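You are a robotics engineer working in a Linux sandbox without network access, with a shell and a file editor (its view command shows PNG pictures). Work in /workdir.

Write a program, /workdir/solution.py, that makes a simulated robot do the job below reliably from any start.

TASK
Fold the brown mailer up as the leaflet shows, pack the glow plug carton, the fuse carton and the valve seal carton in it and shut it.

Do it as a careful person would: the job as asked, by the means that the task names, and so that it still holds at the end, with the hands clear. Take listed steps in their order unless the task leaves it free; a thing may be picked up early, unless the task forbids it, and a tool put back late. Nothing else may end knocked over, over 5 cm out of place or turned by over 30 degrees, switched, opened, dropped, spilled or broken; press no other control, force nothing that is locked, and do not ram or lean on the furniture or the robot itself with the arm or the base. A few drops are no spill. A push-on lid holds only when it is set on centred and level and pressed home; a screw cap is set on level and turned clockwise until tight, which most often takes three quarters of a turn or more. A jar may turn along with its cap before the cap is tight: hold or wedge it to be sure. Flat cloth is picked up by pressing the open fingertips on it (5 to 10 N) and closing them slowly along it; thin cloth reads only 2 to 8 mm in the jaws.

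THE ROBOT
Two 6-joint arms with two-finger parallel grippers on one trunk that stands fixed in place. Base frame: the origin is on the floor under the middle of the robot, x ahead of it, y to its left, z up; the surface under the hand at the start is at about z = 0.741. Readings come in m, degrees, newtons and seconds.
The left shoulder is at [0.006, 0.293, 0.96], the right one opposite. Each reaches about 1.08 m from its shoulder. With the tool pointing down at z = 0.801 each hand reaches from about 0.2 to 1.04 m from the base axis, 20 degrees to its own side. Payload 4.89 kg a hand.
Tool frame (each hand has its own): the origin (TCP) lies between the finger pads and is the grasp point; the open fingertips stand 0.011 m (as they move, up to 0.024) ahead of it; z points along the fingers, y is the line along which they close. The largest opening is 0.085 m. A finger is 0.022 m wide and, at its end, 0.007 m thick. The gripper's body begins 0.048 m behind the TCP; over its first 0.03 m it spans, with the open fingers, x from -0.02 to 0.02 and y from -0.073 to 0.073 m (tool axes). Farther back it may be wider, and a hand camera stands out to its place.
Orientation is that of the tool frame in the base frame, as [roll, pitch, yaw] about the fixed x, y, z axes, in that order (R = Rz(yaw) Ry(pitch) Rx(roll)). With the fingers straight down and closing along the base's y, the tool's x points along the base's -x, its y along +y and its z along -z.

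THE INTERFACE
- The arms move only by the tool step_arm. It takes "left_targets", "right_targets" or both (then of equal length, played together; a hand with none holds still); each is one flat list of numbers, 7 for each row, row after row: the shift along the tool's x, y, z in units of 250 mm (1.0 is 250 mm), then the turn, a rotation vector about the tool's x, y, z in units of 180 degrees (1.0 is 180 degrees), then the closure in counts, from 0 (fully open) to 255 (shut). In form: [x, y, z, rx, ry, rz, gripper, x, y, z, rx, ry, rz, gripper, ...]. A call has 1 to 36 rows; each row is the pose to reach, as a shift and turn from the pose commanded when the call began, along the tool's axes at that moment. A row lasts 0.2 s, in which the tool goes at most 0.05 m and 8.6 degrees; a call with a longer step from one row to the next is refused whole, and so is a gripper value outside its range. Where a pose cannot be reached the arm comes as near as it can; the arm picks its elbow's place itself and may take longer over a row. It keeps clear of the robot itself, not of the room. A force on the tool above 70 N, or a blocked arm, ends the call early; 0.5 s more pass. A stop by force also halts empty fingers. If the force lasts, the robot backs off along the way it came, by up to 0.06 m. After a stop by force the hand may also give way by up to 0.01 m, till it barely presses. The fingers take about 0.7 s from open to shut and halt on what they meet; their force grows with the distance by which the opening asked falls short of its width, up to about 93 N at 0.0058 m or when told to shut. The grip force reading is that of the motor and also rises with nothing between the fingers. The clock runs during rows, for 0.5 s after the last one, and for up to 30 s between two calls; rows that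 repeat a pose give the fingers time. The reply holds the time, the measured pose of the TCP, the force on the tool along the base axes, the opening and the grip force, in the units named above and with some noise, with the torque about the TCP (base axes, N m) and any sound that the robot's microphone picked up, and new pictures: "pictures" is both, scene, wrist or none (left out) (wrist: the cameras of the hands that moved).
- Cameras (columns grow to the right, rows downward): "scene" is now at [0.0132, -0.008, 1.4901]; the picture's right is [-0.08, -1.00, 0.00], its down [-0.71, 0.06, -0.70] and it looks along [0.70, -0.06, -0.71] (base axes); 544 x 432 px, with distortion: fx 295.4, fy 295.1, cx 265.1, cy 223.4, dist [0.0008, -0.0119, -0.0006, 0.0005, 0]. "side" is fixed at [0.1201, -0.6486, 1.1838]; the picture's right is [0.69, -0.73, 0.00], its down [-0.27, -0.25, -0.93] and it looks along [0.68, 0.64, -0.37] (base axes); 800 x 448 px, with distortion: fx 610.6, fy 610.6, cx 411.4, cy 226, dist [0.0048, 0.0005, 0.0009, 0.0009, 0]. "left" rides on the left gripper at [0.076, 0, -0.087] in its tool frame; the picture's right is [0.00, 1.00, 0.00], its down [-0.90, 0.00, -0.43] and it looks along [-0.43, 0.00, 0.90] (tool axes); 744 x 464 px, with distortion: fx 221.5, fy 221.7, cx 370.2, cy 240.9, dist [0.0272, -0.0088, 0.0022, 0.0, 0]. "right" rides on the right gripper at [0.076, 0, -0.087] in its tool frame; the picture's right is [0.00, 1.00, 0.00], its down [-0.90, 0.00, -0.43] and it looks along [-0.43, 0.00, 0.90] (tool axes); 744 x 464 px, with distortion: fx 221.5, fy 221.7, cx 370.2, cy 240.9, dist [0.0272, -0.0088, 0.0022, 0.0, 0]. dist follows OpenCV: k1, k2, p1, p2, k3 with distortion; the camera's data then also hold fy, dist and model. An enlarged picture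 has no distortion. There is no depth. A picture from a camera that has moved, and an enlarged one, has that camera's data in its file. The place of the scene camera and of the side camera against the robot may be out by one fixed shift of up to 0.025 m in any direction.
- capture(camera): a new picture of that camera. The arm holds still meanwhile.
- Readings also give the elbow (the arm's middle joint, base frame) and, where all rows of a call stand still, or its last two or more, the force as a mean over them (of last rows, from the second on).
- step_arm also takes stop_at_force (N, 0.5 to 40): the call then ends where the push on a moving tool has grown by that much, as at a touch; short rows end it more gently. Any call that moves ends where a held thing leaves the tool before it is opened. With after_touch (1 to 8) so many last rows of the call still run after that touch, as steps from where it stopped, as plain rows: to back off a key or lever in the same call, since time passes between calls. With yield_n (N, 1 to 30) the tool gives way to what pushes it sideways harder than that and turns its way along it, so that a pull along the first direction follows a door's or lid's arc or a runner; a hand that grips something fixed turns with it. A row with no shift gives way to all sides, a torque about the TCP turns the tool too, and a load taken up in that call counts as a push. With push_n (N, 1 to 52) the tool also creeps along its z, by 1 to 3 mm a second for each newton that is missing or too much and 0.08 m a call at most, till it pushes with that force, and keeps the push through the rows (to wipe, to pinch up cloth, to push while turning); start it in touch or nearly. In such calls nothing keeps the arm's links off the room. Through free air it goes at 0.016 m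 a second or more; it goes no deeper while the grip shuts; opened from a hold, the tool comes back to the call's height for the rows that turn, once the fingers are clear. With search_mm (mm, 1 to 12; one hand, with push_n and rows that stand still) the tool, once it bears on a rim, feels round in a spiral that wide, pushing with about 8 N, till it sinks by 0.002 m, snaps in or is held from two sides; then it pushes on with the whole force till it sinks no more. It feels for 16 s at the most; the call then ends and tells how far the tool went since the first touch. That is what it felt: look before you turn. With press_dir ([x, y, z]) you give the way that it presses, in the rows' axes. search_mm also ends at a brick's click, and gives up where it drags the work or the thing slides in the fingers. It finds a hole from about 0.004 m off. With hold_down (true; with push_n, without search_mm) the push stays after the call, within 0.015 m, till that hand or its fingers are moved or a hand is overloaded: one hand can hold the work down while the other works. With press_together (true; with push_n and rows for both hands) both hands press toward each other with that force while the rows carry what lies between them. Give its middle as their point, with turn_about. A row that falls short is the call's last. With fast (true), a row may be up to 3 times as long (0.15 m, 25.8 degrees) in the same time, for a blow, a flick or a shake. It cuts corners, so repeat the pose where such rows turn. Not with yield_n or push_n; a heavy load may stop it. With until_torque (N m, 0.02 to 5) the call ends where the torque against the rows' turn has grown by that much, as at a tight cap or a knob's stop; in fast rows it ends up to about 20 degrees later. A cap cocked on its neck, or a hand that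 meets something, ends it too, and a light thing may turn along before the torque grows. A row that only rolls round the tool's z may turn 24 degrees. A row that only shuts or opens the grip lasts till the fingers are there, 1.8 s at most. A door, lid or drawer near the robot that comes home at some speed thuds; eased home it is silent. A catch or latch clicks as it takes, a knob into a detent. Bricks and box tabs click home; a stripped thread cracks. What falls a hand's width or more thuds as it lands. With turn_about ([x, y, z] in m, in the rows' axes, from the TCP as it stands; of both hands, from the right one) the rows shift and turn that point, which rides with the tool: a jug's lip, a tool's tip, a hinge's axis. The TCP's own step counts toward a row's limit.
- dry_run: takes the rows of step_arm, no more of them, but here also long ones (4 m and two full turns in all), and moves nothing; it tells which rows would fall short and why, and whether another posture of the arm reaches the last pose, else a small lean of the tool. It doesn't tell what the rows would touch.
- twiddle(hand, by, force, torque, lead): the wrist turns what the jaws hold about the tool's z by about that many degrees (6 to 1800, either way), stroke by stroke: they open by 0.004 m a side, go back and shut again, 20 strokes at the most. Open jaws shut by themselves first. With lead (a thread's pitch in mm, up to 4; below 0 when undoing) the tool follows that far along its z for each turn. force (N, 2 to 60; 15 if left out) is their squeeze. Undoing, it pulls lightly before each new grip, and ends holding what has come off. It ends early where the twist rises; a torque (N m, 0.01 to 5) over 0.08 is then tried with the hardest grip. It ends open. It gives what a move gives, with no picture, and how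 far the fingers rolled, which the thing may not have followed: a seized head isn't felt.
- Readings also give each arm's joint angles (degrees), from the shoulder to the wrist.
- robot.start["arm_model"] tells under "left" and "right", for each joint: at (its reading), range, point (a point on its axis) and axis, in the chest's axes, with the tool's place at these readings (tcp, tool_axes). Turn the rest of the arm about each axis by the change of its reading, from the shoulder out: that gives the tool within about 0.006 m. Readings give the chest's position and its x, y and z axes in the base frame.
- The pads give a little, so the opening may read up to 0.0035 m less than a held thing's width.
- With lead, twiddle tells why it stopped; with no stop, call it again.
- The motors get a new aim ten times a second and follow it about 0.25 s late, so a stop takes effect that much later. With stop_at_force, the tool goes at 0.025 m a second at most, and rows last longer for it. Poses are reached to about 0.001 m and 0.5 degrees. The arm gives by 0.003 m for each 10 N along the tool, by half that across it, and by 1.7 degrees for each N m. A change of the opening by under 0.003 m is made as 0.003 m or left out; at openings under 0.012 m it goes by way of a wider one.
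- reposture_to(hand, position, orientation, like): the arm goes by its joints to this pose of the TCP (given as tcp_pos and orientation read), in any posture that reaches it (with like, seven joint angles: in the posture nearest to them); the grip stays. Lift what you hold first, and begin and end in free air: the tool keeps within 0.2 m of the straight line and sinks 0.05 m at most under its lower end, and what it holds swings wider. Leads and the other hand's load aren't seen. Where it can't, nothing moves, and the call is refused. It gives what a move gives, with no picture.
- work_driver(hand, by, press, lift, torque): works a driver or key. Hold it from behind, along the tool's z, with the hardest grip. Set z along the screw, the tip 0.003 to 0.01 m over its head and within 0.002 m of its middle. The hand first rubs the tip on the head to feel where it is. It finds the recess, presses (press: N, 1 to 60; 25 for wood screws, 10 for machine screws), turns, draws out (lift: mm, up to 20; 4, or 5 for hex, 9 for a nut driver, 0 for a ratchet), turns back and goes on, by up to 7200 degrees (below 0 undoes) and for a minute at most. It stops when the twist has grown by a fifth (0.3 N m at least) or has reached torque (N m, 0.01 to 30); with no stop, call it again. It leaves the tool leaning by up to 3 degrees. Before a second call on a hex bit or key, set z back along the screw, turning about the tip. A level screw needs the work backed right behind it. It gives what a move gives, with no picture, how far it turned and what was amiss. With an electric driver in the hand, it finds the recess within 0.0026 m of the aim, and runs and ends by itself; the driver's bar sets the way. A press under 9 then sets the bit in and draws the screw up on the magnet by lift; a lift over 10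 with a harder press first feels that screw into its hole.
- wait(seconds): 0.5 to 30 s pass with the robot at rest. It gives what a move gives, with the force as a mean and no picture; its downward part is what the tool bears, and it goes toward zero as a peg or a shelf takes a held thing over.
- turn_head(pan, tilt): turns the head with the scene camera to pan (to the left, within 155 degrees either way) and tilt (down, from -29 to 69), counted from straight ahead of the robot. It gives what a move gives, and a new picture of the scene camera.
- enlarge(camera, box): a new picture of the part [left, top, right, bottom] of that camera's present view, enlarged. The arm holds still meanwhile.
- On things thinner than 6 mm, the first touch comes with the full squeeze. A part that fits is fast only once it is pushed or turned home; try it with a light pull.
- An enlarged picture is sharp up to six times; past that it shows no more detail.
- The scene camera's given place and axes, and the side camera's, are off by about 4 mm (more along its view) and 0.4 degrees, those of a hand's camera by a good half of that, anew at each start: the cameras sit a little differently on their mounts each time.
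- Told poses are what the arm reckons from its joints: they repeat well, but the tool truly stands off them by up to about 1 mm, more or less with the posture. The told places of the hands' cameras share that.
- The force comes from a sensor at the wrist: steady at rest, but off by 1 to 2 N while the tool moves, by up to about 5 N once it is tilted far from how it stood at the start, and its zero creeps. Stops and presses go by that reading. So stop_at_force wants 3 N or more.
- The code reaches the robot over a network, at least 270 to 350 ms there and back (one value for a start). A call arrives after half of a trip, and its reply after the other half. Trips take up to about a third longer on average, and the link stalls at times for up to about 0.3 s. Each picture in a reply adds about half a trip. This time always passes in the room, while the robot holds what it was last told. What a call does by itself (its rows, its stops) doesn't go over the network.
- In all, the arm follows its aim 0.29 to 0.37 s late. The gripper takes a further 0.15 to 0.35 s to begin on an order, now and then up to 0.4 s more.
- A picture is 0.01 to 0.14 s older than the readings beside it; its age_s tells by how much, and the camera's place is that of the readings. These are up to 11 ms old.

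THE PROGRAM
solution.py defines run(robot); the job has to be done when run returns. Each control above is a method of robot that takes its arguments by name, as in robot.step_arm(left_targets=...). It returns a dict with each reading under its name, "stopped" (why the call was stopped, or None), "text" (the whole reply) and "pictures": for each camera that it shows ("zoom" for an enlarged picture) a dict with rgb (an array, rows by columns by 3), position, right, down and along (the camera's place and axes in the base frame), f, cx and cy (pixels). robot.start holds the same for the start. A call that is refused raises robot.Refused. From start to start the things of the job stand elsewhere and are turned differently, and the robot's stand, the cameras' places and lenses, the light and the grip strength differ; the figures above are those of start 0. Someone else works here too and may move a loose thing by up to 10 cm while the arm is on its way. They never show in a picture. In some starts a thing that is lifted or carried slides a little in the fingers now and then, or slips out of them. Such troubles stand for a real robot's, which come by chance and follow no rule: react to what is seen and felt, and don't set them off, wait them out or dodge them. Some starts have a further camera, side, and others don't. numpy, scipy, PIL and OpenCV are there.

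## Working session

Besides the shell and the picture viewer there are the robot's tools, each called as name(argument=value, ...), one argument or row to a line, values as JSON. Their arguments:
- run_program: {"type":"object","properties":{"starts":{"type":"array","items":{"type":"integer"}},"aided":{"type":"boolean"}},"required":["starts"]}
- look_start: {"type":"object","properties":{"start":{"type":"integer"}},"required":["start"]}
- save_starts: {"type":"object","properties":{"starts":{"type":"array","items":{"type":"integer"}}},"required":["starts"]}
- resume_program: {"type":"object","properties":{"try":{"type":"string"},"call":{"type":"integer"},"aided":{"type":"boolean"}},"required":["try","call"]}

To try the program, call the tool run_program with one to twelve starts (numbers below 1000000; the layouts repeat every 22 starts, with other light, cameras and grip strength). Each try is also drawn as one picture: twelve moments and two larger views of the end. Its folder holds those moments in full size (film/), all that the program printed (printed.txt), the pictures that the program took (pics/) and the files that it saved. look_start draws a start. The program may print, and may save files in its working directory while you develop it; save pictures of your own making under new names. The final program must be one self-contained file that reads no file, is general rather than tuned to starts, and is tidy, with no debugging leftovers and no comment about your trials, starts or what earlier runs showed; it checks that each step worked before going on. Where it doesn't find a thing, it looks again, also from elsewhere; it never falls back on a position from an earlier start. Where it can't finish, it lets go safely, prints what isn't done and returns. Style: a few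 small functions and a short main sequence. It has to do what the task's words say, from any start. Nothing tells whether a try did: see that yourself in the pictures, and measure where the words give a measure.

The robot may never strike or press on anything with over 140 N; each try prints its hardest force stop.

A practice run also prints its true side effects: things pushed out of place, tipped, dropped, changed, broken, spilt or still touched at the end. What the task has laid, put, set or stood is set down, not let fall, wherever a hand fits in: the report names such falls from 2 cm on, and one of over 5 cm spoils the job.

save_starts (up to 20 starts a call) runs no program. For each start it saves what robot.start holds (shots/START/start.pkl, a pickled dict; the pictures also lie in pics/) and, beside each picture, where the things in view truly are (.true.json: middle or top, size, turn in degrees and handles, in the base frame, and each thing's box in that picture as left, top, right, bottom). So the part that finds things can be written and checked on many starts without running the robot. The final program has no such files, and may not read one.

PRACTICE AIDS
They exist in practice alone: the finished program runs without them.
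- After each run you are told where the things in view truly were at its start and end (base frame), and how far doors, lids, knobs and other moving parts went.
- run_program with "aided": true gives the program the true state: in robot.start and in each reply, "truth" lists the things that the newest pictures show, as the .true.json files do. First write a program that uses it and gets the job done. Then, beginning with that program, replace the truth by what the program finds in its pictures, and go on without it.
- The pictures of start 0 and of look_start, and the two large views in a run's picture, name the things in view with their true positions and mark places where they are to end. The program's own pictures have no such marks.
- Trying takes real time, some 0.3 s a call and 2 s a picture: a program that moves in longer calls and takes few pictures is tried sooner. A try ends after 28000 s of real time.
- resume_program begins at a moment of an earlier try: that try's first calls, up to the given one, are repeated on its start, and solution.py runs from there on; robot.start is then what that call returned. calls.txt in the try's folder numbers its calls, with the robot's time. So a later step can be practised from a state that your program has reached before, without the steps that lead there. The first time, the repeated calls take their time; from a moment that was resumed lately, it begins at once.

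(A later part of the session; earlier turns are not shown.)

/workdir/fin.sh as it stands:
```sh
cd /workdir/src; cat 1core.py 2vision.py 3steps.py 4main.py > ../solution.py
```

```bash
cd /workdir && sh fin.sh && cp -r src old/src_114 && cp solution.py old/solution_114.py && awk 'length>120' solution.py | wc -l; diff old/solution_106.py solution.py
```

```text
0
962a963
>     """Lift the wall's edge before pushing it over: a push on the edge of the flat wall would swivel the blank."""
963a965
>     low = -32 if box.table.local(box.at((-50, -124, 0)))[1] < -25 else 11
969,971c971,974
<     press(box, 32, {"right": ((45, 26, CARD), aim(6), 60)})
<     box.go("left", ((-50, -147, -32), attitude), ((-50, -108, -32), attitude), step=12)
<     box.sweep("left", under, -25, 148, 32)
---
>     press(box, 32, {"right": ((26, 26, CARD), aim(6), 30)})
>     box.go("left", ((-50, -147, low), attitude), ((-50, -124, low), attitude), step=12)
>     box.go("left", under(28), step=5)
>     box.sweep("left", under, 28, 148, 22)
```

run_program(
  starts=[600001,600002,600003,600004,600005,600006,600007,600008,600009,600010,600011],
)

```text
start 600001: the program ran to its end; ended at 1079 s after 538 calls; force stops 0; side effects: none; picture: runs/114_start600001/film.png
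truly, at the start (base frame, m): brown mailer middle [0.74, -0.241, 0.75], turned -109.0 degrees; glow plug carton middle [0.772, 0.214, 0.757], turned 146.0 degrees; brown mailer inside top [0.744, -0.242, 0.751], turned -109.0 degrees; fuse carton middle [0.642, -0.569, 0.757], turned -132.0 degrees; valve seal carton middle [0.81, -0.537, 0.756], turned 123.0 degrees; brown mailer right inner wall middle [0.672, -0.437, 0.75], turned to 0.0 degrees (shut 90.0, open 0.0); brown mailer right wall top middle [0.684, -0.402, 0.75], turned to 0.0 degrees (shut 90.0, open 0.0); brown mailer right outer wall middle [0.697, -0.366, 0.75], turned to -0.0 degrees (shut 90.0, open 0.0); brown mailer right front ear middle [0.616, -0.325, 0.75], turned to -0.0 degrees (shut 90.0, open 0.0); brown mailer left front ear middle [0.694, -0.098, 0.75], turned to -0.0 degrees (shut 90.0, open 0.0); brown mailer right back ear middle [0.786, -0.383, 0.75], turned to 0.0 degrees (shut 90.0, open 0.0); brown mailer left inner wall middle [0.807, -0.044, 0.75], turned to 0.0 degrees (shut 90.0, open 0.0); brown mailer left wall top middle [0.795, -0.079, 0.75], turned to 0.0 degrees (shut 90.0, open 0.0); brown mailer left outer wall middle [0.783, -0.115, 0.75], turned to -0.0 degrees (shut 90.0, open 0.0); brown mailer front wall middle [0.654, -0.211, 0.75], turned to 0.0 degrees (shut 90.0, open 0.0); brown mailer right lid wing middle [0.874, -0.406, 0.75], turned to 0.0 degrees (shut 90.0, open 0.0)
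truly, at the end (base frame, m): brown mailer middle [0.698, 0.165, 0.75], turned -90.0 degrees; glow plug carton middle [0.736, 0.174, 0.76], turned 90.0 degrees; brown mailer inside top [0.702, 0.165, 0.751], turned -90.0 degrees; fuse carton middle [0.696, 0.128, 0.76], turned -90.0 degrees; valve seal carton middle [0.69, 0.209, 0.759], turned -180.0 degrees; brown mailer left wall top middle [0.698, 0.26, 0.819], turned to 90.7 degrees (shut 90.0, open 0.0); brown mailer right wall top middle [0.698, 0.07, 0.819], turned to 90.6 degrees (shut 90.0, open 0.0); brown mailer left front ear middle [0.667, 0.26, 0.783], turned to 89.5 degrees (shut 90.0, open 0.0); brown mailer left outer wall middle [0.698, 0.263, 0.785], turned to 89.6 degrees (shut 90.0, open 0.0); brown mailer right front ear middle [0.666, 0.07, 0.783], turned to 89.5 degrees (shut 90.0, open 0.0); brown mailer right outer wall middle [0.698, 0.066, 0.785], turned to 89.6 degrees (shut 90.0, open 0.0); brown mailer left inner wall middle [0.698, 0.256, 0.785], turned to 88.7 degrees (shut 90.0, open 0.0); brown mailer left lid wing middle [0.7, 0.25, 0.791], turned to 95.1 degrees (shut 90.0, open 0.0); brown mailer right inner wall middle [0.698, 0.073, 0.785], turned to 88.8 degrees (shut 90.0, open 0.0); brown mailer right lid wing middle [0.699, 0.08, 0.791], turned to 95.5 degrees (shut 90.0, open 0.0); brown mailer left back ear middle [0.729, 0.26, 0.783], turned to 89.5 degrees (shut 90.0, open 0.0)
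truly, parts that move: brown mailer right inner wall turns from 90 (shut) to 0 (open) degrees: 0 at the start, 0 to 117.6 on the way, 88.8 at the end; brown mailer right wall top turns from 90 (shut) to 0 (open) degrees: 0 at the start, 0 to 94.1 on the way, 90.6 at the end; brown mailer right outer wall turns from 90 (shut) to 0 (open) degrees: -0 at the start, -0 to 90.4 on the way, 89.6 at the end; brown mailer right front ear turns from 90 (shut) to 0 (open) degrees: -0 at the start, -5.1 to 151.5 on the way, 89.5 at the end; brown mailer left front ear turns from 90 (shut) to 0 (open) degrees: -0 at the start, -5.1 to 151.3 on the way, 89.5 at the end; brown mailer right back ear turns from 90 (shut) to 0 (open) degrees: 0 at the start, -20.8 to 150.9 on the way, 89.5 at the end; brown mailer left inner wall turns from 90 (shut) to 0 (open) degrees: 0 at the start, 0 to 116.5 on the way, 88.7 at the end; brown mailer left wall top turns from 90 (shut) to 0 (open) degrees: 0 at the start, 0 to 94.4 on the way, 90.7 at the end

start 600002: the program ran to its end; ended at 1043 s after 518 calls; force stops 0; side effects: none; picture: runs/114_start600002/film.png
truly, at the start (base frame, m): brown mailer middle [0.732, -0.018, 0.734], turned -78.0 degrees; glow plug carton middle [0.792, 0.327, 0.741], turned 47.0 degrees; brown mailer inside top [0.736, -0.017, 0.735], turned -78.0 degrees; fuse carton middle [0.952, -0.18, 0.74], turned -32.0 degrees; valve seal carton middle [0.854, -0.315, 0.741], turned 163.0 degrees; brown mailer left inner wall middle [0.687, 0.185, 0.734], turned to 0.0 degrees (shut 90.0, open 0.0); brown mailer left wall top middle [0.695, 0.149, 0.734], turned to 0.0 degrees (shut 90.0, open 0.0); brown mailer left front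 ear middle [0.619, 0.08, 0.734], turned to -0.0 degrees (shut 90.0, open 0.0); brown mailer right front ear middle [0.67, -0.154, 0.734], turned to -0.0 degrees (shut 90.0, open 0.0); brown mailer left outer wall middle [0.704, 0.112, 0.734], turned to -0.0 degrees (shut 90.0, open 0.0); brown mailer right inner wall middle [0.777, -0.221, 0.734], turned to 0.0 degrees (shut 90.0, open 0.0); brown mailer right wall top middle [0.769, -0.185, 0.734], turned to 0.0 degrees (shut 90.0, open 0.0); brown mailer right outer wall middle [0.761, -0.148, 0.734], turned to -0.0 degrees (shut 90.0, open 0.0); brown mailer left back ear middle [0.794, 0.119, 0.734], turned to 0.0 degrees (shut 90.0, open 0.0); brown mailer front wall middle [0.643, -0.037, 0.734], turned to 0.0 degrees (shut 90.0, open 0.0)
truly, at the end (base frame, m): brown mailer middle [0.691, 0.165, 0.734], turned -90.0 degrees; glow plug carton middle [0.708, 0.167, 0.744], turned -67.0 degrees; brown mailer inside top [0.695, 0.165, 0.735], turned -90.0 degrees; fuse carton middle [0.687, 0.13, 0.754], turned -88.0 degrees; valve seal carton middle [0.687, 0.211, 0.762], turned 180.0 degrees; brown mailer left wall top middle [0.691, 0.261, 0.803], turned to 91.1 degrees (shut 90.0, open 0.0); brown mailer right wall top middle [0.69, 0.07, 0.803], turned to 91.1 degrees (shut 90.0, open 0.0); brown mailer left front ear middle [0.66, 0.261, 0.767], turned to 89.5 degrees (shut 90.0, open 0.0); brown mailer left outer wall middle [0.692, 0.264, 0.769], turned to 89.6 degrees (shut 90.0, open 0.0); brown mailer right front ear middle [0.658, 0.07, 0.767], turned to 89.5 degrees (shut 90.0, open 0.0); brown mailer right outer wall middle [0.69, 0.067, 0.769], turned to 89.6 degrees (shut 90.0, open 0.0);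 brown mailer left inner wall middle [0.691, 0.257, 0.769], turned to 88.3 degrees (shut 90.0, open 0.0); brown mailer left lid wing middle [0.693, 0.25, 0.775], turned to 94.9 degrees (shut 90.0, open 0.0); brown mailer right inner wall middle [0.69, 0.074, 0.769], turned to 88.3 degrees (shut 90.0, open 0.0); brown mailer right lid wing middle [0.692, 0.081, 0.775], turned to 94.9 degrees (shut 90.0, open 0.0); brown mailer left back ear middle [0.722, 0.26, 0.767], turned to 89.5 degrees (shut 90.0, open 0.0)
truly, parts that move: brown mailer left inner wall turns from 90 (shut) to 0 (open) degrees: 0 at the start, 0 to 111 on the way, 88.3 at the end; brown mailer left wall top turns from 90 (shut) to 0 (open) degrees: 0 at the start, 0 to 94.4 on the way, 91.1 at the end; brown mailer left front ear turns from 90 (shut) to 0 (open) degrees: -0 at the start, -8.3 to 150.1 on the way, 89.5 at the end; brown mailer right front ear turns from 90 (shut) to 0 (open) degrees: -0 at the start, -8.3 to 150.7 on the way, 89.5 at the end; brown mailer left outer wall turns from 90 (shut) to 0 (open) degrees: -0 at the start, -0 to 90.4 on the way, 89.6 at the end; brown mailer right inner wall turns from 90 (shut) to 0 (open) degrees: 0 at the start, 0 to 112.6 on the way, 88.3 at the end; brown mailer right wall top turns from 90 (shut) to 0 (open) degrees: 0 at the start, 0 to 94.8 on the way, 91.1 at the end; brown mailer right outer wall turns from 90 (shut) to 0 (open) degrees: -0 at the start, -0 to 90.9 on the way, 89.6 at the end

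start 600003: the program ran to its end; ended at 1090 s after 541 calls; force stops 0; side effects: none; picture: runs/114_start600003/film.png
truly, at the start (base frame, m): brown mailer middle [0.776, -0.209, 0.731], turned -97.0 degrees; glow plug carton middle [0.943, 0.173, 0.739], turned -61.0 degrees; brown mailer inside top [0.78, -0.21, 0.733], turned -97.0 degrees; fuse carton middle [0.907, -0.453, 0.738], turned 67.0 degrees; valve seal carton middle [0.917, -0.569, 0.738], turned 129.0 degrees; brown mailer left front ear middle [0.701, -0.079, 0.731], turned to -0.0 degrees (shut 90.0, open 0.0); brown mailer left inner wall middle [0.801, -0.003, 0.731], turned to 0.0 degrees (shut 90.0, open 0.0); brown mailer left wall top middle [0.796, -0.04, 0.731], turned to 0.0 degrees (shut 90.0, open 0.0); brown mailer left outer wall middle [0.792, -0.077, 0.731], turned to -0.0 degrees (shut 90.0, open 0.0); brown mailer right inner wall middle [0.751, -0.416, 0.731], turned to 0.0 degrees (shut 90.0, open 0.0); brown mailer right front ear middle [0.672, -0.318, 0.731], turned to -0.0 degrees (shut 90.0, open 0.0); brown mailer right wall top middle [0.755, -0.379, 0.731], turned to 0.0 degrees (shut 90.0, open 0.0); brown mailer front wall middle [0.686, -0.198, 0.731], turned to 0.0 degrees (shut 90.0, open 0.0); brown mailer right outer wall middle [0.76, -0.341, 0.731], turned to -0.0 degrees (shut 90.0, open 0.0); brown mailer left back ear middle [0.879, -0.101, 0.731], turned to 0.0 degrees (shut 90.0, open 0.0); brown mailer right back ear middle [0.85, -0.339, 0.731], turned to 0.0 degrees (shut 90.0, open 0.0)
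truly, at the end (base frame, m): brown mailer middle [0.754, 0.159, 0.731], turned -90.0 degrees; glow plug carton middle [0.793, 0.173, 0.742], turned -90.0 degrees; brown mailer inside top [0.758, 0.159, 0.733], turned -90.0 degrees; fuse carton middle [0.752, 0.124, 0.741], turned 90.0 degrees; valve seal carton middle [0.749, 0.204, 0.741], turned 180.0 degrees; brown mailer left wall top middle [0.754, 0.254, 0.8], turned to 90.8 degrees (shut 90.0, open 0.0); brown mailer right wall top middle [0.754, 0.064, 0.8], turned to 91.0 degrees (shut 90.0, open 0.0); brown mailer left front ear middle [0.723, 0.254, 0.765], turned to 89.5 degrees (shut 90.0, open 0.0); brown mailer left outer wall middle [0.755, 0.258, 0.766], turned to 89.6 degrees (shut 90.0, open 0.0); brown mailer right front ear middle [0.722, 0.064, 0.765], turned to 89.5 degrees (shut 90.0, open 0.0); brown mailer right outer wall middle [0.754, 0.061, 0.766], turned to 89.6 degrees (shut 90.0, open 0.0); brown mailer left inner wall middle [0.754, 0.251, 0.766], turned to 88.6 degrees (shut 90.0, open 0.0); brown mailer left lid wing middle [0.756, 0.244, 0.773], turned to 94.7 degrees (shut 90.0, open 0.0); brown mailer right inner wall middle [0.754, 0.068, 0.766], turned to 88.4 degrees (shut 90.0, open 0.0); brown mailer right lid wing middle [0.756, 0.074, 0.773], turned to 94.8 degrees (shut 90.0, open 0.0); brown mailer left back ear middle [0.785, 0.254, 0.764], turned to 89.5 degrees (shut 90.0, open 0.0)
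truly, parts that move: brown mailer left front ear turns from 90 (shut) to 0 (open) degrees: -0 at the start, -5.4 to 152 on the way, 89.5 at the end; brown mailer left inner wall turns from 90 (shut) to 0 (open) degrees: 0 at the start, 0 to 109.6 on the way, 88.6 at the end; brown mailer left wall top turns from 90 (shut) to 0 (open) degrees: 0 at the start, 0 to 94.7 on the way, 90.8 at the end; brown mailer left outer wall turns from 90 (shut) to 0 (open) degrees: -0 at the start, -0 to 90.3 on the way, 89.6 at the end; brown mailer right inner wall turns from 90 (shut) to 0 (open) degrees: 0 at the start, 0 to 111.6 on the way, 88.4 at the end; brown mailer right front ear turns from 90 (shut) to 0 (open) degrees: -0 at the start, -5.4 to 150.5 on the way, 89.5 at the end; brown mailer right wall top turns from 90 (shut) to 0 (open) degrees: 0 at the start, 0 to 94.9 on the way, 91 at the end; brown mailer front wall turns from 90 (shut) to 0 (open) degrees: 0 at the start, -3.7 to 138.1 on the way, 89.4 at the end

start 600004: the program ran to its end; ended at 1082 s after 536 calls; force stops 0; side effects: none; picture: runs/114_start600004/film.png
truly, at the start (base frame, m): brown mailer middle [0.74, -0.03, 0.737], turned -93.0 degrees; glow plug carton middle [0.949, 0.365, 0.745], turned -24.0 degrees; brown mailer inside top [0.744, -0.03, 0.739], turned -93.0 degrees; fuse carton middle [0.952, -0.38, 0.743], turned -20.0 degrees; valve seal carton middle [1.042, -0.184, 0.745], turned 166.0 degrees; brown mailer right inner wall middle [0.729, -0.237, 0.737], turned to 0.0 degrees (shut 90.0, open 0.0); brown mailer right wall top middle [0.731, -0.2, 0.737], turned to 0.0 degrees (shut 90.0, open 0.0); brown mailer right outer wall middle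 [0.733, -0.162, 0.737], turned to -0.0 degrees (shut 90.0, open 0.0); brown mailer left front ear middle [0.658, 0.095, 0.737], turned to -0.0 degrees (shut 90.0, open 0.0); brown mailer right front ear middle [0.644, -0.145, 0.737], turned to -0.0 degrees (shut 90.0, open 0.0); brown mailer left inner wall middle [0.752, 0.178, 0.737], turned to 0.0 degrees (shut 90.0, open 0.0); brown mailer left wall top middle [0.75, 0.141, 0.737], turned to 0.0 degrees (shut 90.0, open 0.0); brown mailer right back ear middle [0.823, -0.154, 0.737], turned to 0.0 degrees (shut 90.0, open 0.0); brown mailer left outer wall middle [0.748, 0.103, 0.737], turned to -0.0 degrees (shut 90.0, open 0.0); brown mailer front wall middle [0.65, -0.025, 0.737], turned to -0.0 degrees (shut 90.0, open 0.0); brown mailer right lid wing middle [0.914, -0.152, 0.737], turned to 0.0 degrees (shut 90.0, open 0.0)
truly, at the end (base frame, m): brown mailer middle [0.778, 0.156, 0.737], turned -91.0 degrees; glow plug carton middle [0.818, 0.172, 0.748], turned -91.0 degrees; brown mailer inside top [0.782, 0.156, 0.739], turned -91.0 degrees; fuse carton middle [0.775, 0.121, 0.746], turned -91.0 degrees; valve seal carton middle [0.774, 0.2, 0.748], turned 179.0 degrees; brown mailer left wall top middle [0.779, 0.251, 0.806], turned to 90.6 degrees (shut 90.0, open 0.0); brown mailer right wall top middle [0.776, 0.061, 0.806], turned to 90.4 degrees (shut 90.0, open 0.0); brown mailer left front ear middle [0.748, 0.252, 0.771], turned to 89.5 degrees (shut 90.0, open 0.0); brown mailer left outer wall middle [0.779, 0.255, 0.772], turned to 89.6 degrees (shut 90.0, open 0.0); brown mailer right front ear middle [0.745, 0.062, 0.771], turned to 89.5 degrees (shut 90.0, open 0.0); brown mailer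 right outer wall middle [0.776, 0.058, 0.772], turned to 89.6 degrees (shut 90.0, open 0.0); brown mailer left inner wall middle [0.779, 0.248, 0.772], turned to 88.8 degrees (shut 90.0, open 0.0); brown mailer left lid wing middle [0.781, 0.241, 0.778], turned to 95.3 degrees (shut 90.0, open 0.0); brown mailer right inner wall middle [0.777, 0.065, 0.772], turned to 89.0 degrees (shut 90.0, open 0.0); brown mailer right lid wing middle [0.778, 0.071, 0.778], turned to 94.7 degrees (shut 90.0, open 0.0); brown mailer left back ear middle [0.81, 0.251, 0.77], turned to 89.5 degrees (shut 90.0, open 0.0)
truly, parts that move: brown mailer right inner wall turns from 90 (shut) to 0 (open) degrees: 0 at the start, 0 to 117.8 on the way, 89 at the end; brown mailer right wall top turns from 90 (shut) to 0 (open) degrees: 0 at the start, 0 to 94 on the way, 90.4 at the end; brown mailer right outer wall turns from 90 (shut) to 0 (open) degrees: -0 at the start, -0 to 90.4 on the way, 89.6 at the end; brown mailer left front ear turns from 90 (shut) to 0 (open) degrees: -0 at the start, -5.5 to 154.3 on the way, 89.5 at the end; brown mailer right front ear turns from 90 (shut) to 0 (open) degrees: -0 at the start, -5.5 to 152.8 on the way, 89.5 at the end; brown mailer left inner wall turns from 90 (shut) to 0 (open) degrees: 0 at the start, 0 to 116.4 on the way, 88.8 at the end; brown mailer left wall top turns from 90 (shut) to 0 (open) degrees: 0 at the start, 0 to 94.6 on the way, 90.6 at the end; brown mailer right back ear turns from 90 (shut) to 0 (open) degrees: 0 at the start, -21.8 to 151.8 on the way, 89.5 at the end

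start 600005: the program ran to its end; ended at 1174 s after 590 calls; force stops 0; side effects: none; picture: runs/114_start600005/film.png
truly, at the start (base frame, m): brown mailer middle [0.759, -0.09, 0.746], turned -64.0 degrees; glow plug carton middle [0.7, 0.256, 0.754], turned -106.0 degrees; brown mailer inside top [0.762, -0.088, 0.748], turned -64.0 degrees; fuse carton middle [0.728, -0.357, 0.752], turned -170.0 degrees; valve seal carton middle [1.036, -0.225, 0.753], turned -25.0 degrees; brown mailer left inner wall middle [0.668, 0.097, 0.746], turned to 0.0 degrees (shut 90.0, open 0.0); brown mailer left wall top middle [0.684, 0.064, 0.746], turned to 0.0 degrees (shut 90.0, open 0.0); brown mailer left outer wall middle [0.701, 0.03, 0.746], turned to -0.0 degrees (shut 90.0, open 0.0); brown mailer left front ear middle [0.626, -0.021, 0.746], turned to -0.0 degrees (shut 90.0, open 0.0); brown mailer left back ear middle [0.787, 0.057, 0.746], turned to 0.0 degrees (shut 90.0, open 0.0); brown mailer right front ear middle [0.73, -0.237, 0.746], turned to -0.0 degrees (shut 90.0, open 0.0); brown mailer right inner wall middle [0.849, -0.278, 0.746], turned to 0.0 degrees (shut 90.0, open 0.0); brown mailer left lid wing middle [0.872, 0.09, 0.746], turned to 0.0 degrees (shut 90.0, open 0.0); brown mailer right wall top middle [0.833, -0.244, 0.746], turned to 0.0 degrees (shut 90.0, open 0.0); brown mailer right outer wall middle [0.816, -0.21, 0.746], turned to -0.0 degrees (shut 90.0, open 0.0); brown mailer front wall middle [0.677, -0.13, 0.746], turned to 0.0 degrees (shut 90.0, open 0.0)
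truly, at the end (base frame, m): brown mailer middle [0.732, 0.169, 0.746], turned -91.0 degrees; glow plug carton middle [0.773, 0.187, 0.757], turned 89.0 degrees; brown mailer inside top [0.736, 0.169, 0.748], turned -91.0 degrees; fuse carton middle [0.732, 0.133, 0.755], turned -91.0 degrees; valve seal carton middle [0.729, 0.214, 0.756], turned -1.0 degrees; brown mailer left wall top middle [0.733, 0.264, 0.815], turned to 92.7 degrees (shut 90.0, open 0.0); brown mailer right wall top middle [0.731, 0.074, 0.816], turned to 89.1 degrees (shut 90.0, open 0.0); brown mailer left front ear middle [0.702, 0.264, 0.78], turned to 89.5 degrees (shut 90.0, open 0.0); brown mailer left outer wall middle [0.734, 0.267, 0.781], turned to 89.6 degrees (shut 90.0, open 0.0); brown mailer right front ear middle [0.7, 0.074, 0.78], turned to 89.5 degrees (shut 90.0, open 0.0); brown mailer right outer wall middle [0.731, 0.07, 0.781], turned to 89.6 degrees (shut 90.0, open 0.0); brown mailer left lid wing middle [0.735, 0.254, 0.788], turned to 94.7 degrees (shut 90.0, open 0.0); brown mailer left inner wall middle [0.733, 0.26, 0.781], turned to 86.7 degrees (shut 90.0, open 0.0); brown mailer right inner wall middle [0.731, 0.077, 0.782], turned to 90.3 degrees (shut 90.0, open 0.0); brown mailer right lid wing middle [0.733, 0.084, 0.788], turned to 95.6 degrees (shut 90.0, open 0.0); brown mailer left back ear middle [0.764, 0.263, 0.779], turned to 89.5 degrees (shut 90.0, open 0.0)
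truly, parts that move: brown mailer left inner wall turns from 90 (shut) to 0 (open) degrees: 0 at the start, 0 to 119.8 on the way, 86.7 at the end; brown mailer left wall top turns from 90 (shut) to 0 (open) degrees: 0 at the start, 0 to 95 on the way, 92.7 at the end; brown mailer left outer wall turns from 90 (shut) to 0 (open) degrees: -0 at the start, -0 to 90.4 on the way, 89.6 at the end; brown mailer left front ear turns from 90 (shut) to 0 (open) degrees: -0 at the start, -6.8 to 153.1 on the way, 89.5 at the end; brown mailer left back ear turns from 90 (shut) to 0 (open) degrees: 0 at the start, -19.9 to 153.3 on the way, 89.5 at the end; brown mailer right front ear turns from 90 (shut) to 0 (open) degrees: -0 at the start, -6.9 to 151.2 on the way, 89.5 at the end; brown mailer right inner wall turns from 90 (shut) to 0 (open) degrees: 0 at the start, 0 to 120.4 on the way, 90.3 at the end; brown mailer left lid wing turns from 90 (shut) to 0 (open) degrees: 0 at the start, -0.1 to 166.6 on the way, 94.7 at the end

start 600006: the program ran to its end; ended at 1013 s after 503 calls; force stops 0; side effects: none; picture: runs/114_start600006/film.png
truly, at the start (base frame, m): brown mailer middle [0.791, -0.131, 0.742], turned -135.0 degrees; glow plug carton middle [0.711, 0.307, 0.749], turned 31.0 degrees; brown mailer inside top [0.793, -0.134, 0.744], turned -135.0 degrees; fuse carton middle [0.719, -0.392, 0.748], turned -118.0 degrees; valve seal carton middle [0.875, -0.433, 0.749], turned -66.0 degrees; brown mailer right inner wall middle [0.644, -0.279, 0.742], turned to 0.0 degrees (shut 90.0, open 0.0); brown mailer right wall top middle [0.67, -0.252, 0.742], turned to 0.0 degrees (shut 90.0, open 0.0); brown mailer right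 outer wall middle [0.697, -0.225, 0.742], turned to -0.0 degrees (shut 90.0, open 0.0); brown mailer right back ear middle [0.769, -0.28, 0.742], turned to 0.0 degrees (shut 90.0, open 0.0); brown mailer right front ear middle [0.642, -0.153, 0.742], turned to -0.0 degrees (shut 90.0, open 0.0); brown mailer right lid wing middle [0.839, -0.338, 0.742], turned to 0.0 degrees (shut 90.0, open 0.0); brown mailer back wall middle [0.855, -0.196, 0.742], turned to -0.0 degrees (shut 90.0, open 0.0); brown mailer front wall middle [0.726, -0.067, 0.742], turned to 0.0 degrees (shut 90.0, open 0.0); brown mailer lid middle [0.918, -0.259, 0.742], turned to -0.0 degrees (shut 90.0, open 0.0); brown mailer left front ear middle [0.812, 0.017, 0.742], turned to -0.0 degrees (shut 90.0, open 0.0)
truly, at the end (base frame, m): brown mailer middle [0.688, 0.164, 0.742], turned -90.0 degrees; glow plug carton middle [0.727, 0.175, 0.752], turned -90.0 degrees; brown mailer inside top [0.692, 0.164, 0.744], turned -90.0 degrees; fuse carton middle [0.688, 0.128, 0.751], turned -90.0 degrees; valve seal carton middle [0.681, 0.207, 0.752], turned 1.0 degrees; brown mailer left wall top middle [0.688, 0.259, 0.811], turned to 90.7 degrees (shut 90.0, open 0.0); brown mailer right wall top middle [0.689, 0.069, 0.811], turned to 90.5 degrees (shut 90.0, open 0.0); brown mailer left front ear middle [0.656, 0.259, 0.776], turned to 89.5 degrees (shut 90.0, open 0.0); brown mailer left outer wall middle [0.688, 0.262, 0.777], turned to 89.6 degrees (shut 90.0, open 0.0); brown mailer right front ear middle [0.657, 0.068, 0.776], turned to 89.5 degrees (shut 90.0, open 0.0); brown mailer right outer wall middle [0.689, 0.065, 0.777], turned to 89.6 degrees (shut 90.0, open 0.0); brown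 mailer left inner wall middle [0.688, 0.255, 0.777], turned to 88.7 degrees (shut 90.0, open 0.0); brown mailer left lid wing middle [0.689, 0.249, 0.783], turned to 94.9 degrees (shut 90.0, open 0.0); brown mailer right inner wall middle [0.689, 0.072, 0.777], turned to 88.9 degrees (shut 90.0, open 0.0); brown mailer right lid wing middle [0.69, 0.079, 0.783], turned to 94.9 degrees (shut 90.0, open 0.0); brown mailer left back ear middle [0.718, 0.259, 0.775], turned to 89.5 degrees (shut 90.0, open 0.0)
truly, parts that move: brown mailer right inner wall turns from 90 (shut) to 0 (open) degrees: 0 at the start, 0 to 120.1 on the way, 88.9 at the end; brown mailer right wall top turns from 90 (shut) to 0 (open) degrees: 0 at the start, 0 to 93.9 on the way, 90.5 at the end; brown mailer right outer wall turns from 90 (shut) to 0 (open) degrees: -0 at the start, -0 to 90.4 on the way, 89.6 at the end; brown mailer right back ear turns from 90 (shut) to 0 (open) degrees: 0 at the start, -20.7 to 152 on the way, 89.5 at the end; brown mailer right front ear turns from 90 (shut) to 0 (open) degrees: -0 at the start, -4.9 to 150.7 on the way, 89.5 at the end; brown mailer right lid wing turns from 90 (shut) to 0 (open) degrees: 0 at the start, 0 to 168.2 on the way, 94.9 at the end; brown mailer back wall turns from 90 (shut) to 0 (open) degrees: -0 at the start, -0.6 to 144.5 on the way, 90.9 at the end; brown mailer front wall turns from 90 (shut) to 0 (open) degrees: 0 at the start, -3.6 to 137.6 on the way, 89.4 at the end

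start 600007: the program ran to its end; ended at 1076 s after 501 calls; force stops 0; side effects: none; picture: runs/114_start600007/film.png
truly, at the start (base frame, m): brown mailer middle [0.742, 0.064, 0.751], turned -54.0 degrees; glow plug carton middle [0.809, 0.407, 0.758], turned 148.0 degrees; brown mailer inside top [0.745, 0.066, 0.753], turned -54.0 degrees; fuse carton middle [0.878, -0.226, 0.758], turned -38.0 degrees; valve seal carton middle [0.935, -0.333, 0.758], turned -141.0 degrees; brown mailer left front ear middle [0.599, 0.109, 0.751], turned to -0.0 degrees (shut 90.0, open 0.0); brown mailer left inner wall middle [0.62, 0.232, 0.751], turned to 0.0 degrees (shut 90.0, open 0.0); brown mailer left wall top middle [0.642, 0.202, 0.751], turned to 0.0 degrees (shut 90.0, open 0.0); brown mailer left outer wall middle [0.664, 0.172, 0.751], turned to -0.0 degrees (shut 90.0, open 0.0); brown mailer front wall middle [0.668, 0.011, 0.751], turned to 0.0 degrees (shut 90.0, open 0.0); brown mailer left back ear middle [0.744, 0.214, 0.751], turned to 0.0 degrees (shut 90.0, open 0.0); brown mailer back wall middle [0.816, 0.117, 0.751], turned to -0.0 degrees (shut 90.0, open 0.0); brown mailer left lid wing middle [0.822, 0.261, 0.751], turned to 0.0 degrees (shut 90.0, open 0.0); brown mailer right front ear middle [0.739, -0.086, 0.751], turned to -0.0 degrees (shut 90.0, open 0.0)
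truly, at the end (base frame, m): brown mailer middle [0.71, 0.169, 0.751], turned -90.0 degrees; glow plug carton middle [0.749, 0.18, 0.761], turned 90.0 degrees; brown mailer inside top [0.714, 0.169, 0.753], turned -90.0 degrees; fuse carton middle [0.707, 0.135, 0.761], turned -90.0 degrees; valve seal carton middle [0.705, 0.213, 0.761], turned -180.0 degrees; brown mailer left wall top middle [0.71, 0.264, 0.82], turned to 91.2 degrees (shut 90.0, open 0.0); brown mailer right wall top middle [0.71, 0.074, 0.82], turned to 91.0 degrees (shut 90.0, open 0.0); brown mailer left front ear middle [0.678, 0.264, 0.785], turned to 89.5 degrees (shut 90.0, open 0.0); brown mailer left outer wall middle [0.71, 0.268, 0.786], turned to 89.6 degrees (shut 90.0, open 0.0); brown mailer right front ear middle [0.678, 0.074, 0.785], turned to 89.5 degrees (shut 90.0, open 0.0); brown mailer right outer wall middle [0.71, 0.07, 0.786], turned to 89.6 degrees (shut 90.0, open 0.0); brown mailer left inner wall middle [0.71, 0.26, 0.786], turned to 88.2 degrees (shut 90.0, open 0.0); brown mailer left lid wing middle [0.712, 0.254, 0.792], turned to 94.9 degrees (shut 90.0, open 0.0); brown mailer right inner wall middle [0.71, 0.078, 0.786], turned to 88.4 degrees (shut 90.0, open 0.0); brown mailer right lid wing middle [0.712, 0.084, 0.792], turned to 94.9 degrees (shut 90.0, open 0.0); brown mailer left back ear middle [0.741, 0.264, 0.784], turned to 89.5 degrees (shut 90.0, open 0.0)
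truly, parts that move: brown mailer left front ear turns from 90 (shut) to 0 (open) degrees: -0 at the start, -5.3 to 151.4 on the way, 89.5 at the end; brown mailer left inner wall turns from 90 (shut) to 0 (open) degrees: 0 at the start, 0 to 120 on the way, 88.2 at the end; brown mailer left wall top turns from 90 (shut) to 0 (open) degrees: 0 at the start, 0 to 94.9 on the way, 91.2 at the end; brown mailer left outer wall turns from 90 (shut) to 0 (open) degrees: -0 at the start, -0 to 90.4 on the way, 89.6 at the end; brown mailer front wall turns from 90 (shut) to 0 (open) degrees: 0 at the start, -3.6 to 138.2 on the way, 89.3 at the end; brown mailer left back ear turns from 90 (shut) to 0 (open) degrees: 0 at the start, -20.6 to 152.7 on the way, 89.5 at the end; brown mailer back wall turns from 90 (shut) to 0 (open) degrees: -0 at the start, -0.7 to 144.5 on the way, 90.9 at the end; brown mailer left lid wing turns from 90 (shut) to 0 (open) degrees: 0 at the start, -0.6 to 167.1 on the way, 94.9 at the end

start 600008: the program ran to its end; ended at 1042 s after 521 calls; force stops 0; side effects: none; picture: runs/114_start600008/film.png
truly, at the start (base frame, m): brown mailer middle [0.785, -0.014, 0.749], turned -53.0 degrees; glow plug carton middle [0.769, 0.443, 0.756], turned 103.0 degrees; brown mailer inside top [0.789, -0.011, 0.75], turned -53.0 degrees; fuse carton middle [0.67, -0.374, 0.756], turned 179.0 degrees; valve seal carton middle [0.859, -0.407, 0.756], turned 96.0 degrees; brown mailer left inner wall middle [0.661, 0.154, 0.749], turned to 0.0 degrees (shut 90.0, open 0.0); brown mailer left wall top middle [0.684, 0.124, 0.749], turned to 0.0 degrees (shut 90.0, open 0.0); brown mailer left outer wall middle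 [0.706, 0.093, 0.749], turned to -0.0 degrees (shut 90.0, open 0.0); brown mailer left back ear middle [0.786, 0.136, 0.749], turned to 0.0 degrees (shut 90.0, open 0.0); brown mailer left front ear middle [0.642, 0.029, 0.749], turned to -0.0 degrees (shut 90.0, open 0.0); brown mailer left lid wing middle [0.863, 0.184, 0.749], turned to 0.0 degrees (shut 90.0, open 0.0); brown mailer back wall middle [0.859, 0.041, 0.749], turned to -0.0 degrees (shut 90.0, open 0.0); brown mailer right front ear middle [0.785, -0.164, 0.749], turned to -0.0 degrees (shut 90.0, open 0.0); brown mailer lid middle [0.93, 0.094, 0.749], turned to -0.0 degrees (shut 90.0, open 0.0); brown mailer front wall middle [0.712, -0.068, 0.749], turned to 0.0 degrees (shut 90.0, open 0.0)
truly, at the end (base frame, m): brown mailer middle [0.719, 0.167, 0.749], turned -90.0 degrees; glow plug carton middle [0.76, 0.181, 0.759], turned 90.0 degrees; brown mailer inside top [0.723, 0.167, 0.75], turned -90.0 degrees; fuse carton middle [0.718, 0.131, 0.759], turned 90.0 degrees; valve seal carton middle [0.714, 0.209, 0.759], turned 180.0 degrees; brown mailer left wall top middle [0.72, 0.262, 0.818], turned to 90.5 degrees (shut 90.0, open 0.0); brown mailer right wall top middle [0.719, 0.072, 0.818], turned to 90.7 degrees (shut 90.0, open 0.0); brown mailer left front ear middle [0.688, 0.262, 0.782], turned to 89.5 degrees (shut 90.0, open 0.0); brown mailer right front ear middle [0.687, 0.072, 0.782], turned to 89.5 degrees (shut 90.0, open 0.0); brown mailer left outer wall middle [0.72, 0.265, 0.784], turned to 89.6 degrees (shut 90.0, open 0.0); brown mailer right outer wall middle [0.719, 0.068, 0.784], turned to 89.6 degrees (shut 90.0, open 0.0); brown mailer left inner wall middle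 [0.72, 0.258, 0.784], turned to 88.9 degrees (shut 90.0, open 0.0); brown mailer left lid wing middle [0.721, 0.252, 0.79], turned to 94.8 degrees (shut 90.0, open 0.0); brown mailer right inner wall middle [0.719, 0.075, 0.784], turned to 88.7 degrees (shut 90.0, open 0.0); brown mailer right lid wing middle [0.721, 0.082, 0.79], turned to 94.7 degrees (shut 90.0, open 0.0); brown mailer left back ear middle [0.75, 0.262, 0.782], turned to 89.5 degrees (shut 90.0, open 0.0)
truly, parts that move: brown mailer left inner wall turns from 90 (shut) to 0 (open) degrees: 0 at the start, 0 to 118.2 on the way, 88.9 at the end; brown mailer left wall top turns from 90 (shut) to 0 (open) degrees: 0 at the start, 0 to 94 on the way, 90.5 at the end; brown mailer left outer wall turns from 90 (shut) to 0 (open) degrees: -0 at the start, -0 to 90.4 on the way, 89.6 at the end; brown mailer left back ear turns from 90 (shut) to 0 (open) degrees: 0 at the start, -23.3 to 152.1 on the way, 89.5 at the end; brown mailer left front ear turns from 90 (shut) to 0 (open) degrees: -0 at the start, -5.1 to 150.9 on the way, 89.5 at the end; brown mailer left lid wing turns from 90 (shut) to 0 (open) degrees: 0 at the start, -0.5 to 168.3 on the way, 94.8 at the end; brown mailer back wall turns from 90 (shut) to 0 (open) degrees: -0 at the start, -0.8 to 145.2 on the way, 91 at the end; brown mailer right front ear turns from 90 (shut) to 0 (open) degrees: -0 at the start, -5.1 to 151.4 on the way, 89.5 at the end

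start 600009: the program ran to its end; ended at 1004 s after 498 calls; force stops 0; side effects: none; picture: runs/114_start600009/film.png
truly, at the start (base frame, m): brown mailer middle [0.756, -0.029, 0.733], turned -133.0 degrees; glow plug carton middle [0.747, 0.321, 0.74], turned -24.0 degrees; brown mailer inside top [0.759, -0.032, 0.735], turned -133.0 degrees; fuse carton middle [0.719, -0.311, 0.74], turned -131.0 degrees; valve seal carton middle [0.881, -0.372, 0.74], turned 164.0 degrees; brown mailer right inner wall middle [0.615, -0.182, 0.733], turned to 0.0 degrees (shut 90.0, open 0.0); brown mailer right wall top middle [0.64, -0.155, 0.733], turned to 0.0 degrees (shut 90.0, open 0.0); brown mailer front wall middle [0.689, 0.032, 0.733], turned to 0.0 degrees (shut 90.0, open 0.0); brown mailer left front ear middle [0.771, 0.12, 0.733], turned to -0.0 degrees (shut 90.0, open 0.0); brown mailer right outer wall middle [0.665, -0.127, 0.733], turned to -0.0 degrees (shut 90.0, open 0.0); brown mailer right back ear middle [0.74, -0.178, 0.733], turned to 0.0 degrees (shut 90.0, open 0.0); brown mailer right front ear middle [0.608, -0.057, 0.733], turned to -0.0 degrees (shut 90.0, open 0.0); brown mailer right lid wing middle [0.812, -0.234, 0.733], turned to 0.0 degrees (shut 90.0, open 0.0); brown mailer left outer wall middle [0.846, 0.069, 0.733], turned to -0.0 degrees (shut 90.0, open 0.0); brown mailer left wall top middle [0.871, 0.096, 0.733], turned to 0.0 degrees (shut 90.0, open 0.0); brown mailer back wall middle [0.823, -0.091, 0.733], turned to -0.0 degrees (shut 90.0, open 0.0)
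truly, at the end (base frame, m): brown mailer middle [0.705, 0.162, 0.733], turned -90.0 degrees; glow plug carton middle [0.744, 0.176, 0.743], turned -90.0 degrees; brown mailer inside top [0.709, 0.162, 0.735], turned -90.0 degrees; fuse carton middle [0.705, 0.126, 0.743], turned -90.0 degrees; valve seal carton middle [0.697, 0.205, 0.743], turned -180.0 degrees; brown mailer right wall top middle [0.705, 0.067, 0.802], turned to 89.5 degrees (shut 90.0, open 0.0); brown mailer left wall top middle [0.705, 0.258, 0.802], turned to 90.5 degrees (shut 90.0, open 0.0); brown mailer left front ear middle [0.673, 0.257, 0.767], turned to 89.5 degrees (shut 90.0, open 0.0); brown mailer right front ear middle [0.673, 0.067, 0.767], turned to 89.5 degrees (shut 90.0, open 0.0); brown mailer left outer wall middle [0.705, 0.261, 0.768], turned to 89.6 degrees (shut 90.0, open 0.0); brown mailer right outer wall middle [0.705, 0.064, 0.768], turned to 89.6 degrees (shut 90.0, open 0.0); brown mailer right inner wall middle [0.705, 0.071, 0.768], turned to 89.9 degrees (shut 90.0, open 0.0); brown mailer left inner wall middle [0.705, 0.254, 0.768], turned to 88.9 degrees (shut 90.0, open 0.0); brown mailer right lid wing middle [0.707, 0.077, 0.774], turned to 94.8 degrees (shut 90.0, open 0.0); brown mailer left lid wing middle [0.707, 0.247, 0.775], turned to 94.9 degrees (shut 90.0, open 0.0); brown mailer right back ear middle [0.736, 0.067, 0.766], turned to 89.5 degrees (shut 90.0, open 0.0)
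truly, parts that move: brown mailer right inner wall turns from 90 (shut) to 0 (open) degrees: 0 at the start, 0 to 117.7 on the way, 89.9 at the end; brown mailer right wall top turns from 90 (shut) to 0 (open) degrees: 0 at the start, 0 to 93.5 on the way, 89.5 at the end; brown mailer front wall turns from 90 (shut) to 0 (open) degrees: 0 at the start, -3.9 to 138.2 on the way, 89.3 at the end; brown mailer left front ear turns from 90 (shut) to 0 (open) degrees: -0 at the start, -5.8 to 152.6 on the way, 89.5 at the end; brown mailer right outer wall turns from 90 (shut) to 0 (open) degrees: -0 at the start, -0 to 90.4 on the way, 89.6 at the end; brown mailer right back ear turns from 90 (shut) to 0 (open) degrees: 0 at the start, -24.7 to 152.1 on the way, 89.5 at the end; brown mailer right front ear turns from 90 (shut) to 0 (open) degrees: -0 at the start, -5.8 to 151.9 on the way, 89.5 at the end; brown mailer right lid wing turns from 90 (shut) to 0 (open) degrees: 0 at the start, 0 to 167.1 on the way, 94.8 at the end

start 600010: the program ran to its end; ended at 1099 s after 533 calls; force stops 0; side effects: none; picture: runs/114_start600010/film.png
truly, at the start (base frame, m): brown mailer middle [0.765, 0.031, 0.751], turned -93.0 degrees; glow plug carton middle [0.708, 0.433, 0.758], turned 84.0 degrees; brown mailer inside top [0.769, 0.031, 0.753], turned -93.0 degrees; fuse carton middle [0.626, -0.299, 0.757], turned -164.0 degrees; valve seal carton middle [0.644, -0.181, 0.759], turned 166.0 degrees; brown mailer left front ear middle [0.682, 0.156, 0.751], turned to -0.0 degrees (shut 90.0, open 0.0); brown mailer right front ear middle [0.669, -0.084, 0.751], turned to -0.0 degrees (shut 90.0, open 0.0); brown mailer left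 inner wall middle [0.777, 0.239, 0.751], turned to 0.0 degrees (shut 90.0, open 0.0); brown mailer left wall top middle [0.775, 0.202, 0.751], turned to 0.0 degrees (shut 90.0, open 0.0); brown mailer right inner wall middle [0.753, -0.176, 0.751], turned to 0.0 degrees (shut 90.0, open 0.0); brown mailer left outer wall middle [0.772, 0.164, 0.751], turned to -0.0 degrees (shut 90.0, open 0.0); brown mailer right wall top middle [0.755, -0.139, 0.751], turned to 0.0 degrees (shut 90.0, open 0.0); brown mailer front wall middle [0.674, 0.036, 0.751], turned to 0.0 degrees (shut 90.0, open 0.0); brown mailer right outer wall middle [0.758, -0.101, 0.751], turned to -0.0 degrees (shut 90.0, open 0.0)
truly, at the end (base frame, m): brown mailer middle [0.67, 0.168, 0.751], turned -90.0 degrees; glow plug carton middle [0.709, 0.186, 0.761], turned -90.0 degrees; brown mailer inside top [0.674, 0.168, 0.753], turned -90.0 degrees; fuse carton middle [0.671, 0.132, 0.76], turned -89.0 degrees; valve seal carton middle [0.664, 0.213, 0.762], turned -180.0 degrees; brown mailer left wall top middle [0.669, 0.263, 0.82], turned to 91.0 degrees (shut 90.0, open 0.0); brown mailer right wall top middle [0.67, 0.073, 0.82], turned to 90.9 degrees (shut 90.0, open 0.0); brown mailer left front ear middle [0.638, 0.263, 0.785], turned to 89.5 degrees (shut 90.0, open 0.0); brown mailer left outer wall middle [0.669, 0.267, 0.786], turned to 89.6 degrees (shut 90.0, open 0.0); brown mailer right front ear middle [0.638, 0.073, 0.785], turned to 89.5 degrees (shut 90.0, open 0.0); brown mailer right outer wall middle [0.67, 0.07, 0.786], turned to 89.6 degrees (shut 90.0, open 0.0); brown mailer left inner wall middle [0.669, 0.26, 0.786], turned to 88.4 degrees (shut 90.0, open 0.0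); brown mailer left lid wing middle [0.671, 0.253, 0.792], turned to 95.2 degrees (shut 90.0, open 0.0); brown mailer right inner wall middle [0.67, 0.077, 0.786], turned to 88.5 degrees (shut 90.0, open 0.0); brown mailer right lid wing middle [0.671, 0.084, 0.792], turned to 95.5 degrees (shut 90.0, open 0.0); brown mailer left back ear middle [0.7, 0.263, 0.784], turned to 89.5 degrees (shut 90.0, open 0.0)
truly, parts that move: brown mailer left front ear turns from 90 (shut) to 0 (open) degrees: -0 at the start, -5.7 to 151.2 on the way, 89.5 at the end; brown mailer right front ear turns from 90 (shut) to 0 (open) degrees: -0 at the start, -5.8 to 152.5 on the way, 89.5 at the end; brown mailer left inner wall turns from 90 (shut) to 0 (open) degrees: 0 at the start, 0 to 116.3 on the way, 88.4 at the end; brown mailer left wall top turns from 90 (shut) to 0 (open) degrees: 0 at the start, 0 to 94.7 on the way, 91 at the end; brown mailer right inner wall turns from 90 (shut) to 0 (open) degrees: 0 at the start, 0 to 116 on the way, 88.5 at the end; brown mailer left outer wall turns from 90 (shut) to 0 (open) degrees: -0 at the start, -0 to 90.4 on the way, 89.6 at the end; brown mailer right wall top turns from 90 (shut) to 0 (open) degrees: 0 at the start, 0 to 94.3 on the way, 90.9 at the end; brown mailer front wall turns from 90 (shut) to 0 (open) degrees: 0 at the start, -3.9 to 138.6 on the way, 89.3 at the end

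start 600011: the program ran to its end; ended at 1108 s after 536 calls; force stops 0; side effects: none; picture: runs/114_start600011/film.png
truly, at the start (base frame, m): brown mailer middle [0.739, -0.081, 0.741], turned -77.0 degrees; glow plug carton middle [0.787, 0.293, 0.749], turned -56.0 degrees; brown mailer inside top [0.743, -0.08, 0.743], turned -77.0 degrees; fuse carton middle [0.971, -0.281, 0.749], turned 74.0 degrees; valve seal carton middle [0.954, -0.471, 0.749], turned -58.0 degrees; brown mailer left front ear middle [0.625, 0.016, 0.741], turned to -0.0 degrees (shut 90.0, open 0.0); brown mailer right front ear middle [0.678, -0.218, 0.741], turned to -0.0 degrees (shut 90.0, open 0.0); brown mailer left inner wall middle [0.692, 0.122, 0.741], turned to 0.0 degrees (shut 90.0, open 0.0); brown mailer left wall top middle [0.701, 0.085, 0.741], turned to 0.0 degrees (shut 90.0, open 0.0); brown mailer left outer wall middle [0.709, 0.049, 0.741], turned to -0.0 degrees (shut 90.0, open 0.0); brown mailer front wall middle [0.65, -0.101, 0.741], turned to 0.0 degrees (shut 90.0, open 0.0); brown mailer right outer wall middle [0.768, -0.211, 0.741], turned to -0.0 degrees (shut 90.0, open 0.0); brown mailer right wall top middle [0.777, -0.248, 0.741], turned to 0.0 degrees (shut 90.0, open 0.0); brown mailer right inner wall middle [0.785, -0.284, 0.741], turned to 0.0 degrees (shut 90.0, open 0.0); brown mailer left back ear middle [0.799, 0.056, 0.741], turned to 0.0 degrees (shut 90.0, open 0.0)
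truly, at the end (base frame, m): brown mailer middle [0.702, 0.172, 0.741], turned -90.0 degrees; glow plug carton middle [0.742, 0.185, 0.752], turned -90.0 degrees; brown mailer inside top [0.706, 0.172, 0.743], turned -90.0 degrees; fuse carton middle [0.701, 0.138, 0.752], turned 90.0 degrees; valve seal carton middle [0.698, 0.217, 0.752], turned 0.0 degrees; brown mailer left wall top middle [0.703, 0.267, 0.811], turned to 90.4 degrees (shut 90.0, open 0.0); brown mailer right wall top middle [0.701, 0.076, 0.811], turned to 90.3 degrees (shut 90.0, open 0.0); brown mailer left front ear middle [0.671, 0.267, 0.775], turned to 89.5 degrees (shut 90.0, open 0.0); brown mailer right front ear middle [0.67, 0.077, 0.775], turned to 89.5 degrees (shut 90.0, open 0.0); brown mailer left outer wall middle [0.703, 0.27, 0.776], turned to 89.6 degrees (shut 90.0, open 0.0); brown mailer right outer wall middle [0.701, 0.073, 0.776], turned to 89.6 degrees (shut 90.0, open 0.0); brown mailer left inner wall middle [0.703, 0.263, 0.777], turned to 89.0 degrees (shut 90.0, open 0.0); brown mailer left lid wing middle [0.704, 0.256, 0.783], turned to 95.8 degrees (shut 90.0, open 0.0); brown mailer right inner wall middle [0.701, 0.08, 0.777], turned to 89.1 degrees (shut 90.0, open 0.0); brown mailer right lid wing middle [0.703, 0.087, 0.783], turned to 96.2 degrees (shut 90.0, open 0.0); brown mailer left back ear middle [0.734, 0.267, 0.774], turned to 89.5 degrees (shut 90.0, open 0.0)
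truly, parts that move: brown mailer left front ear turns from 90 (shut) to 0 (open) degrees: -0 at the start, -6.6 to 152.8 on the way, 89.5 at the end; brown mailer right front ear turns from 90 (shut) to 0 (open) degrees: -0 at the start, -6.6 to 151.3 on the way, 89.5 at the end; brown mailer left inner wall turns from 90 (shut) to 0 (open) degrees: 0 at the start, 0 to 110 on the way, 89 at the end; brown mailer left wall top turns from 90 (shut) to 0 (open) degrees: 0 at the start, 0 to 94 on the way, 90.4 at the end; brown mailer left outer wall turns from 90 (shut) to 0 (open) degrees: -0 at the start, -0 to 90.4 on the way, 89.6 at the end; brown mailer front wall turns from 90 (shut) to 0 (open) degrees: 0 at the start, -3.8 to 138.5 on the way, 89.3 at the end; brown mailer right outer wall turns from 90 (shut) to 0 (open) degrees: -0 at the start, -0 to 90.4 on the way, 89.6 at the end; brown mailer right wall top turns from 90 (shut) to 0 (open) degrees: 0 at the start, 0 to 94 on the way, 90.3 at the end
```

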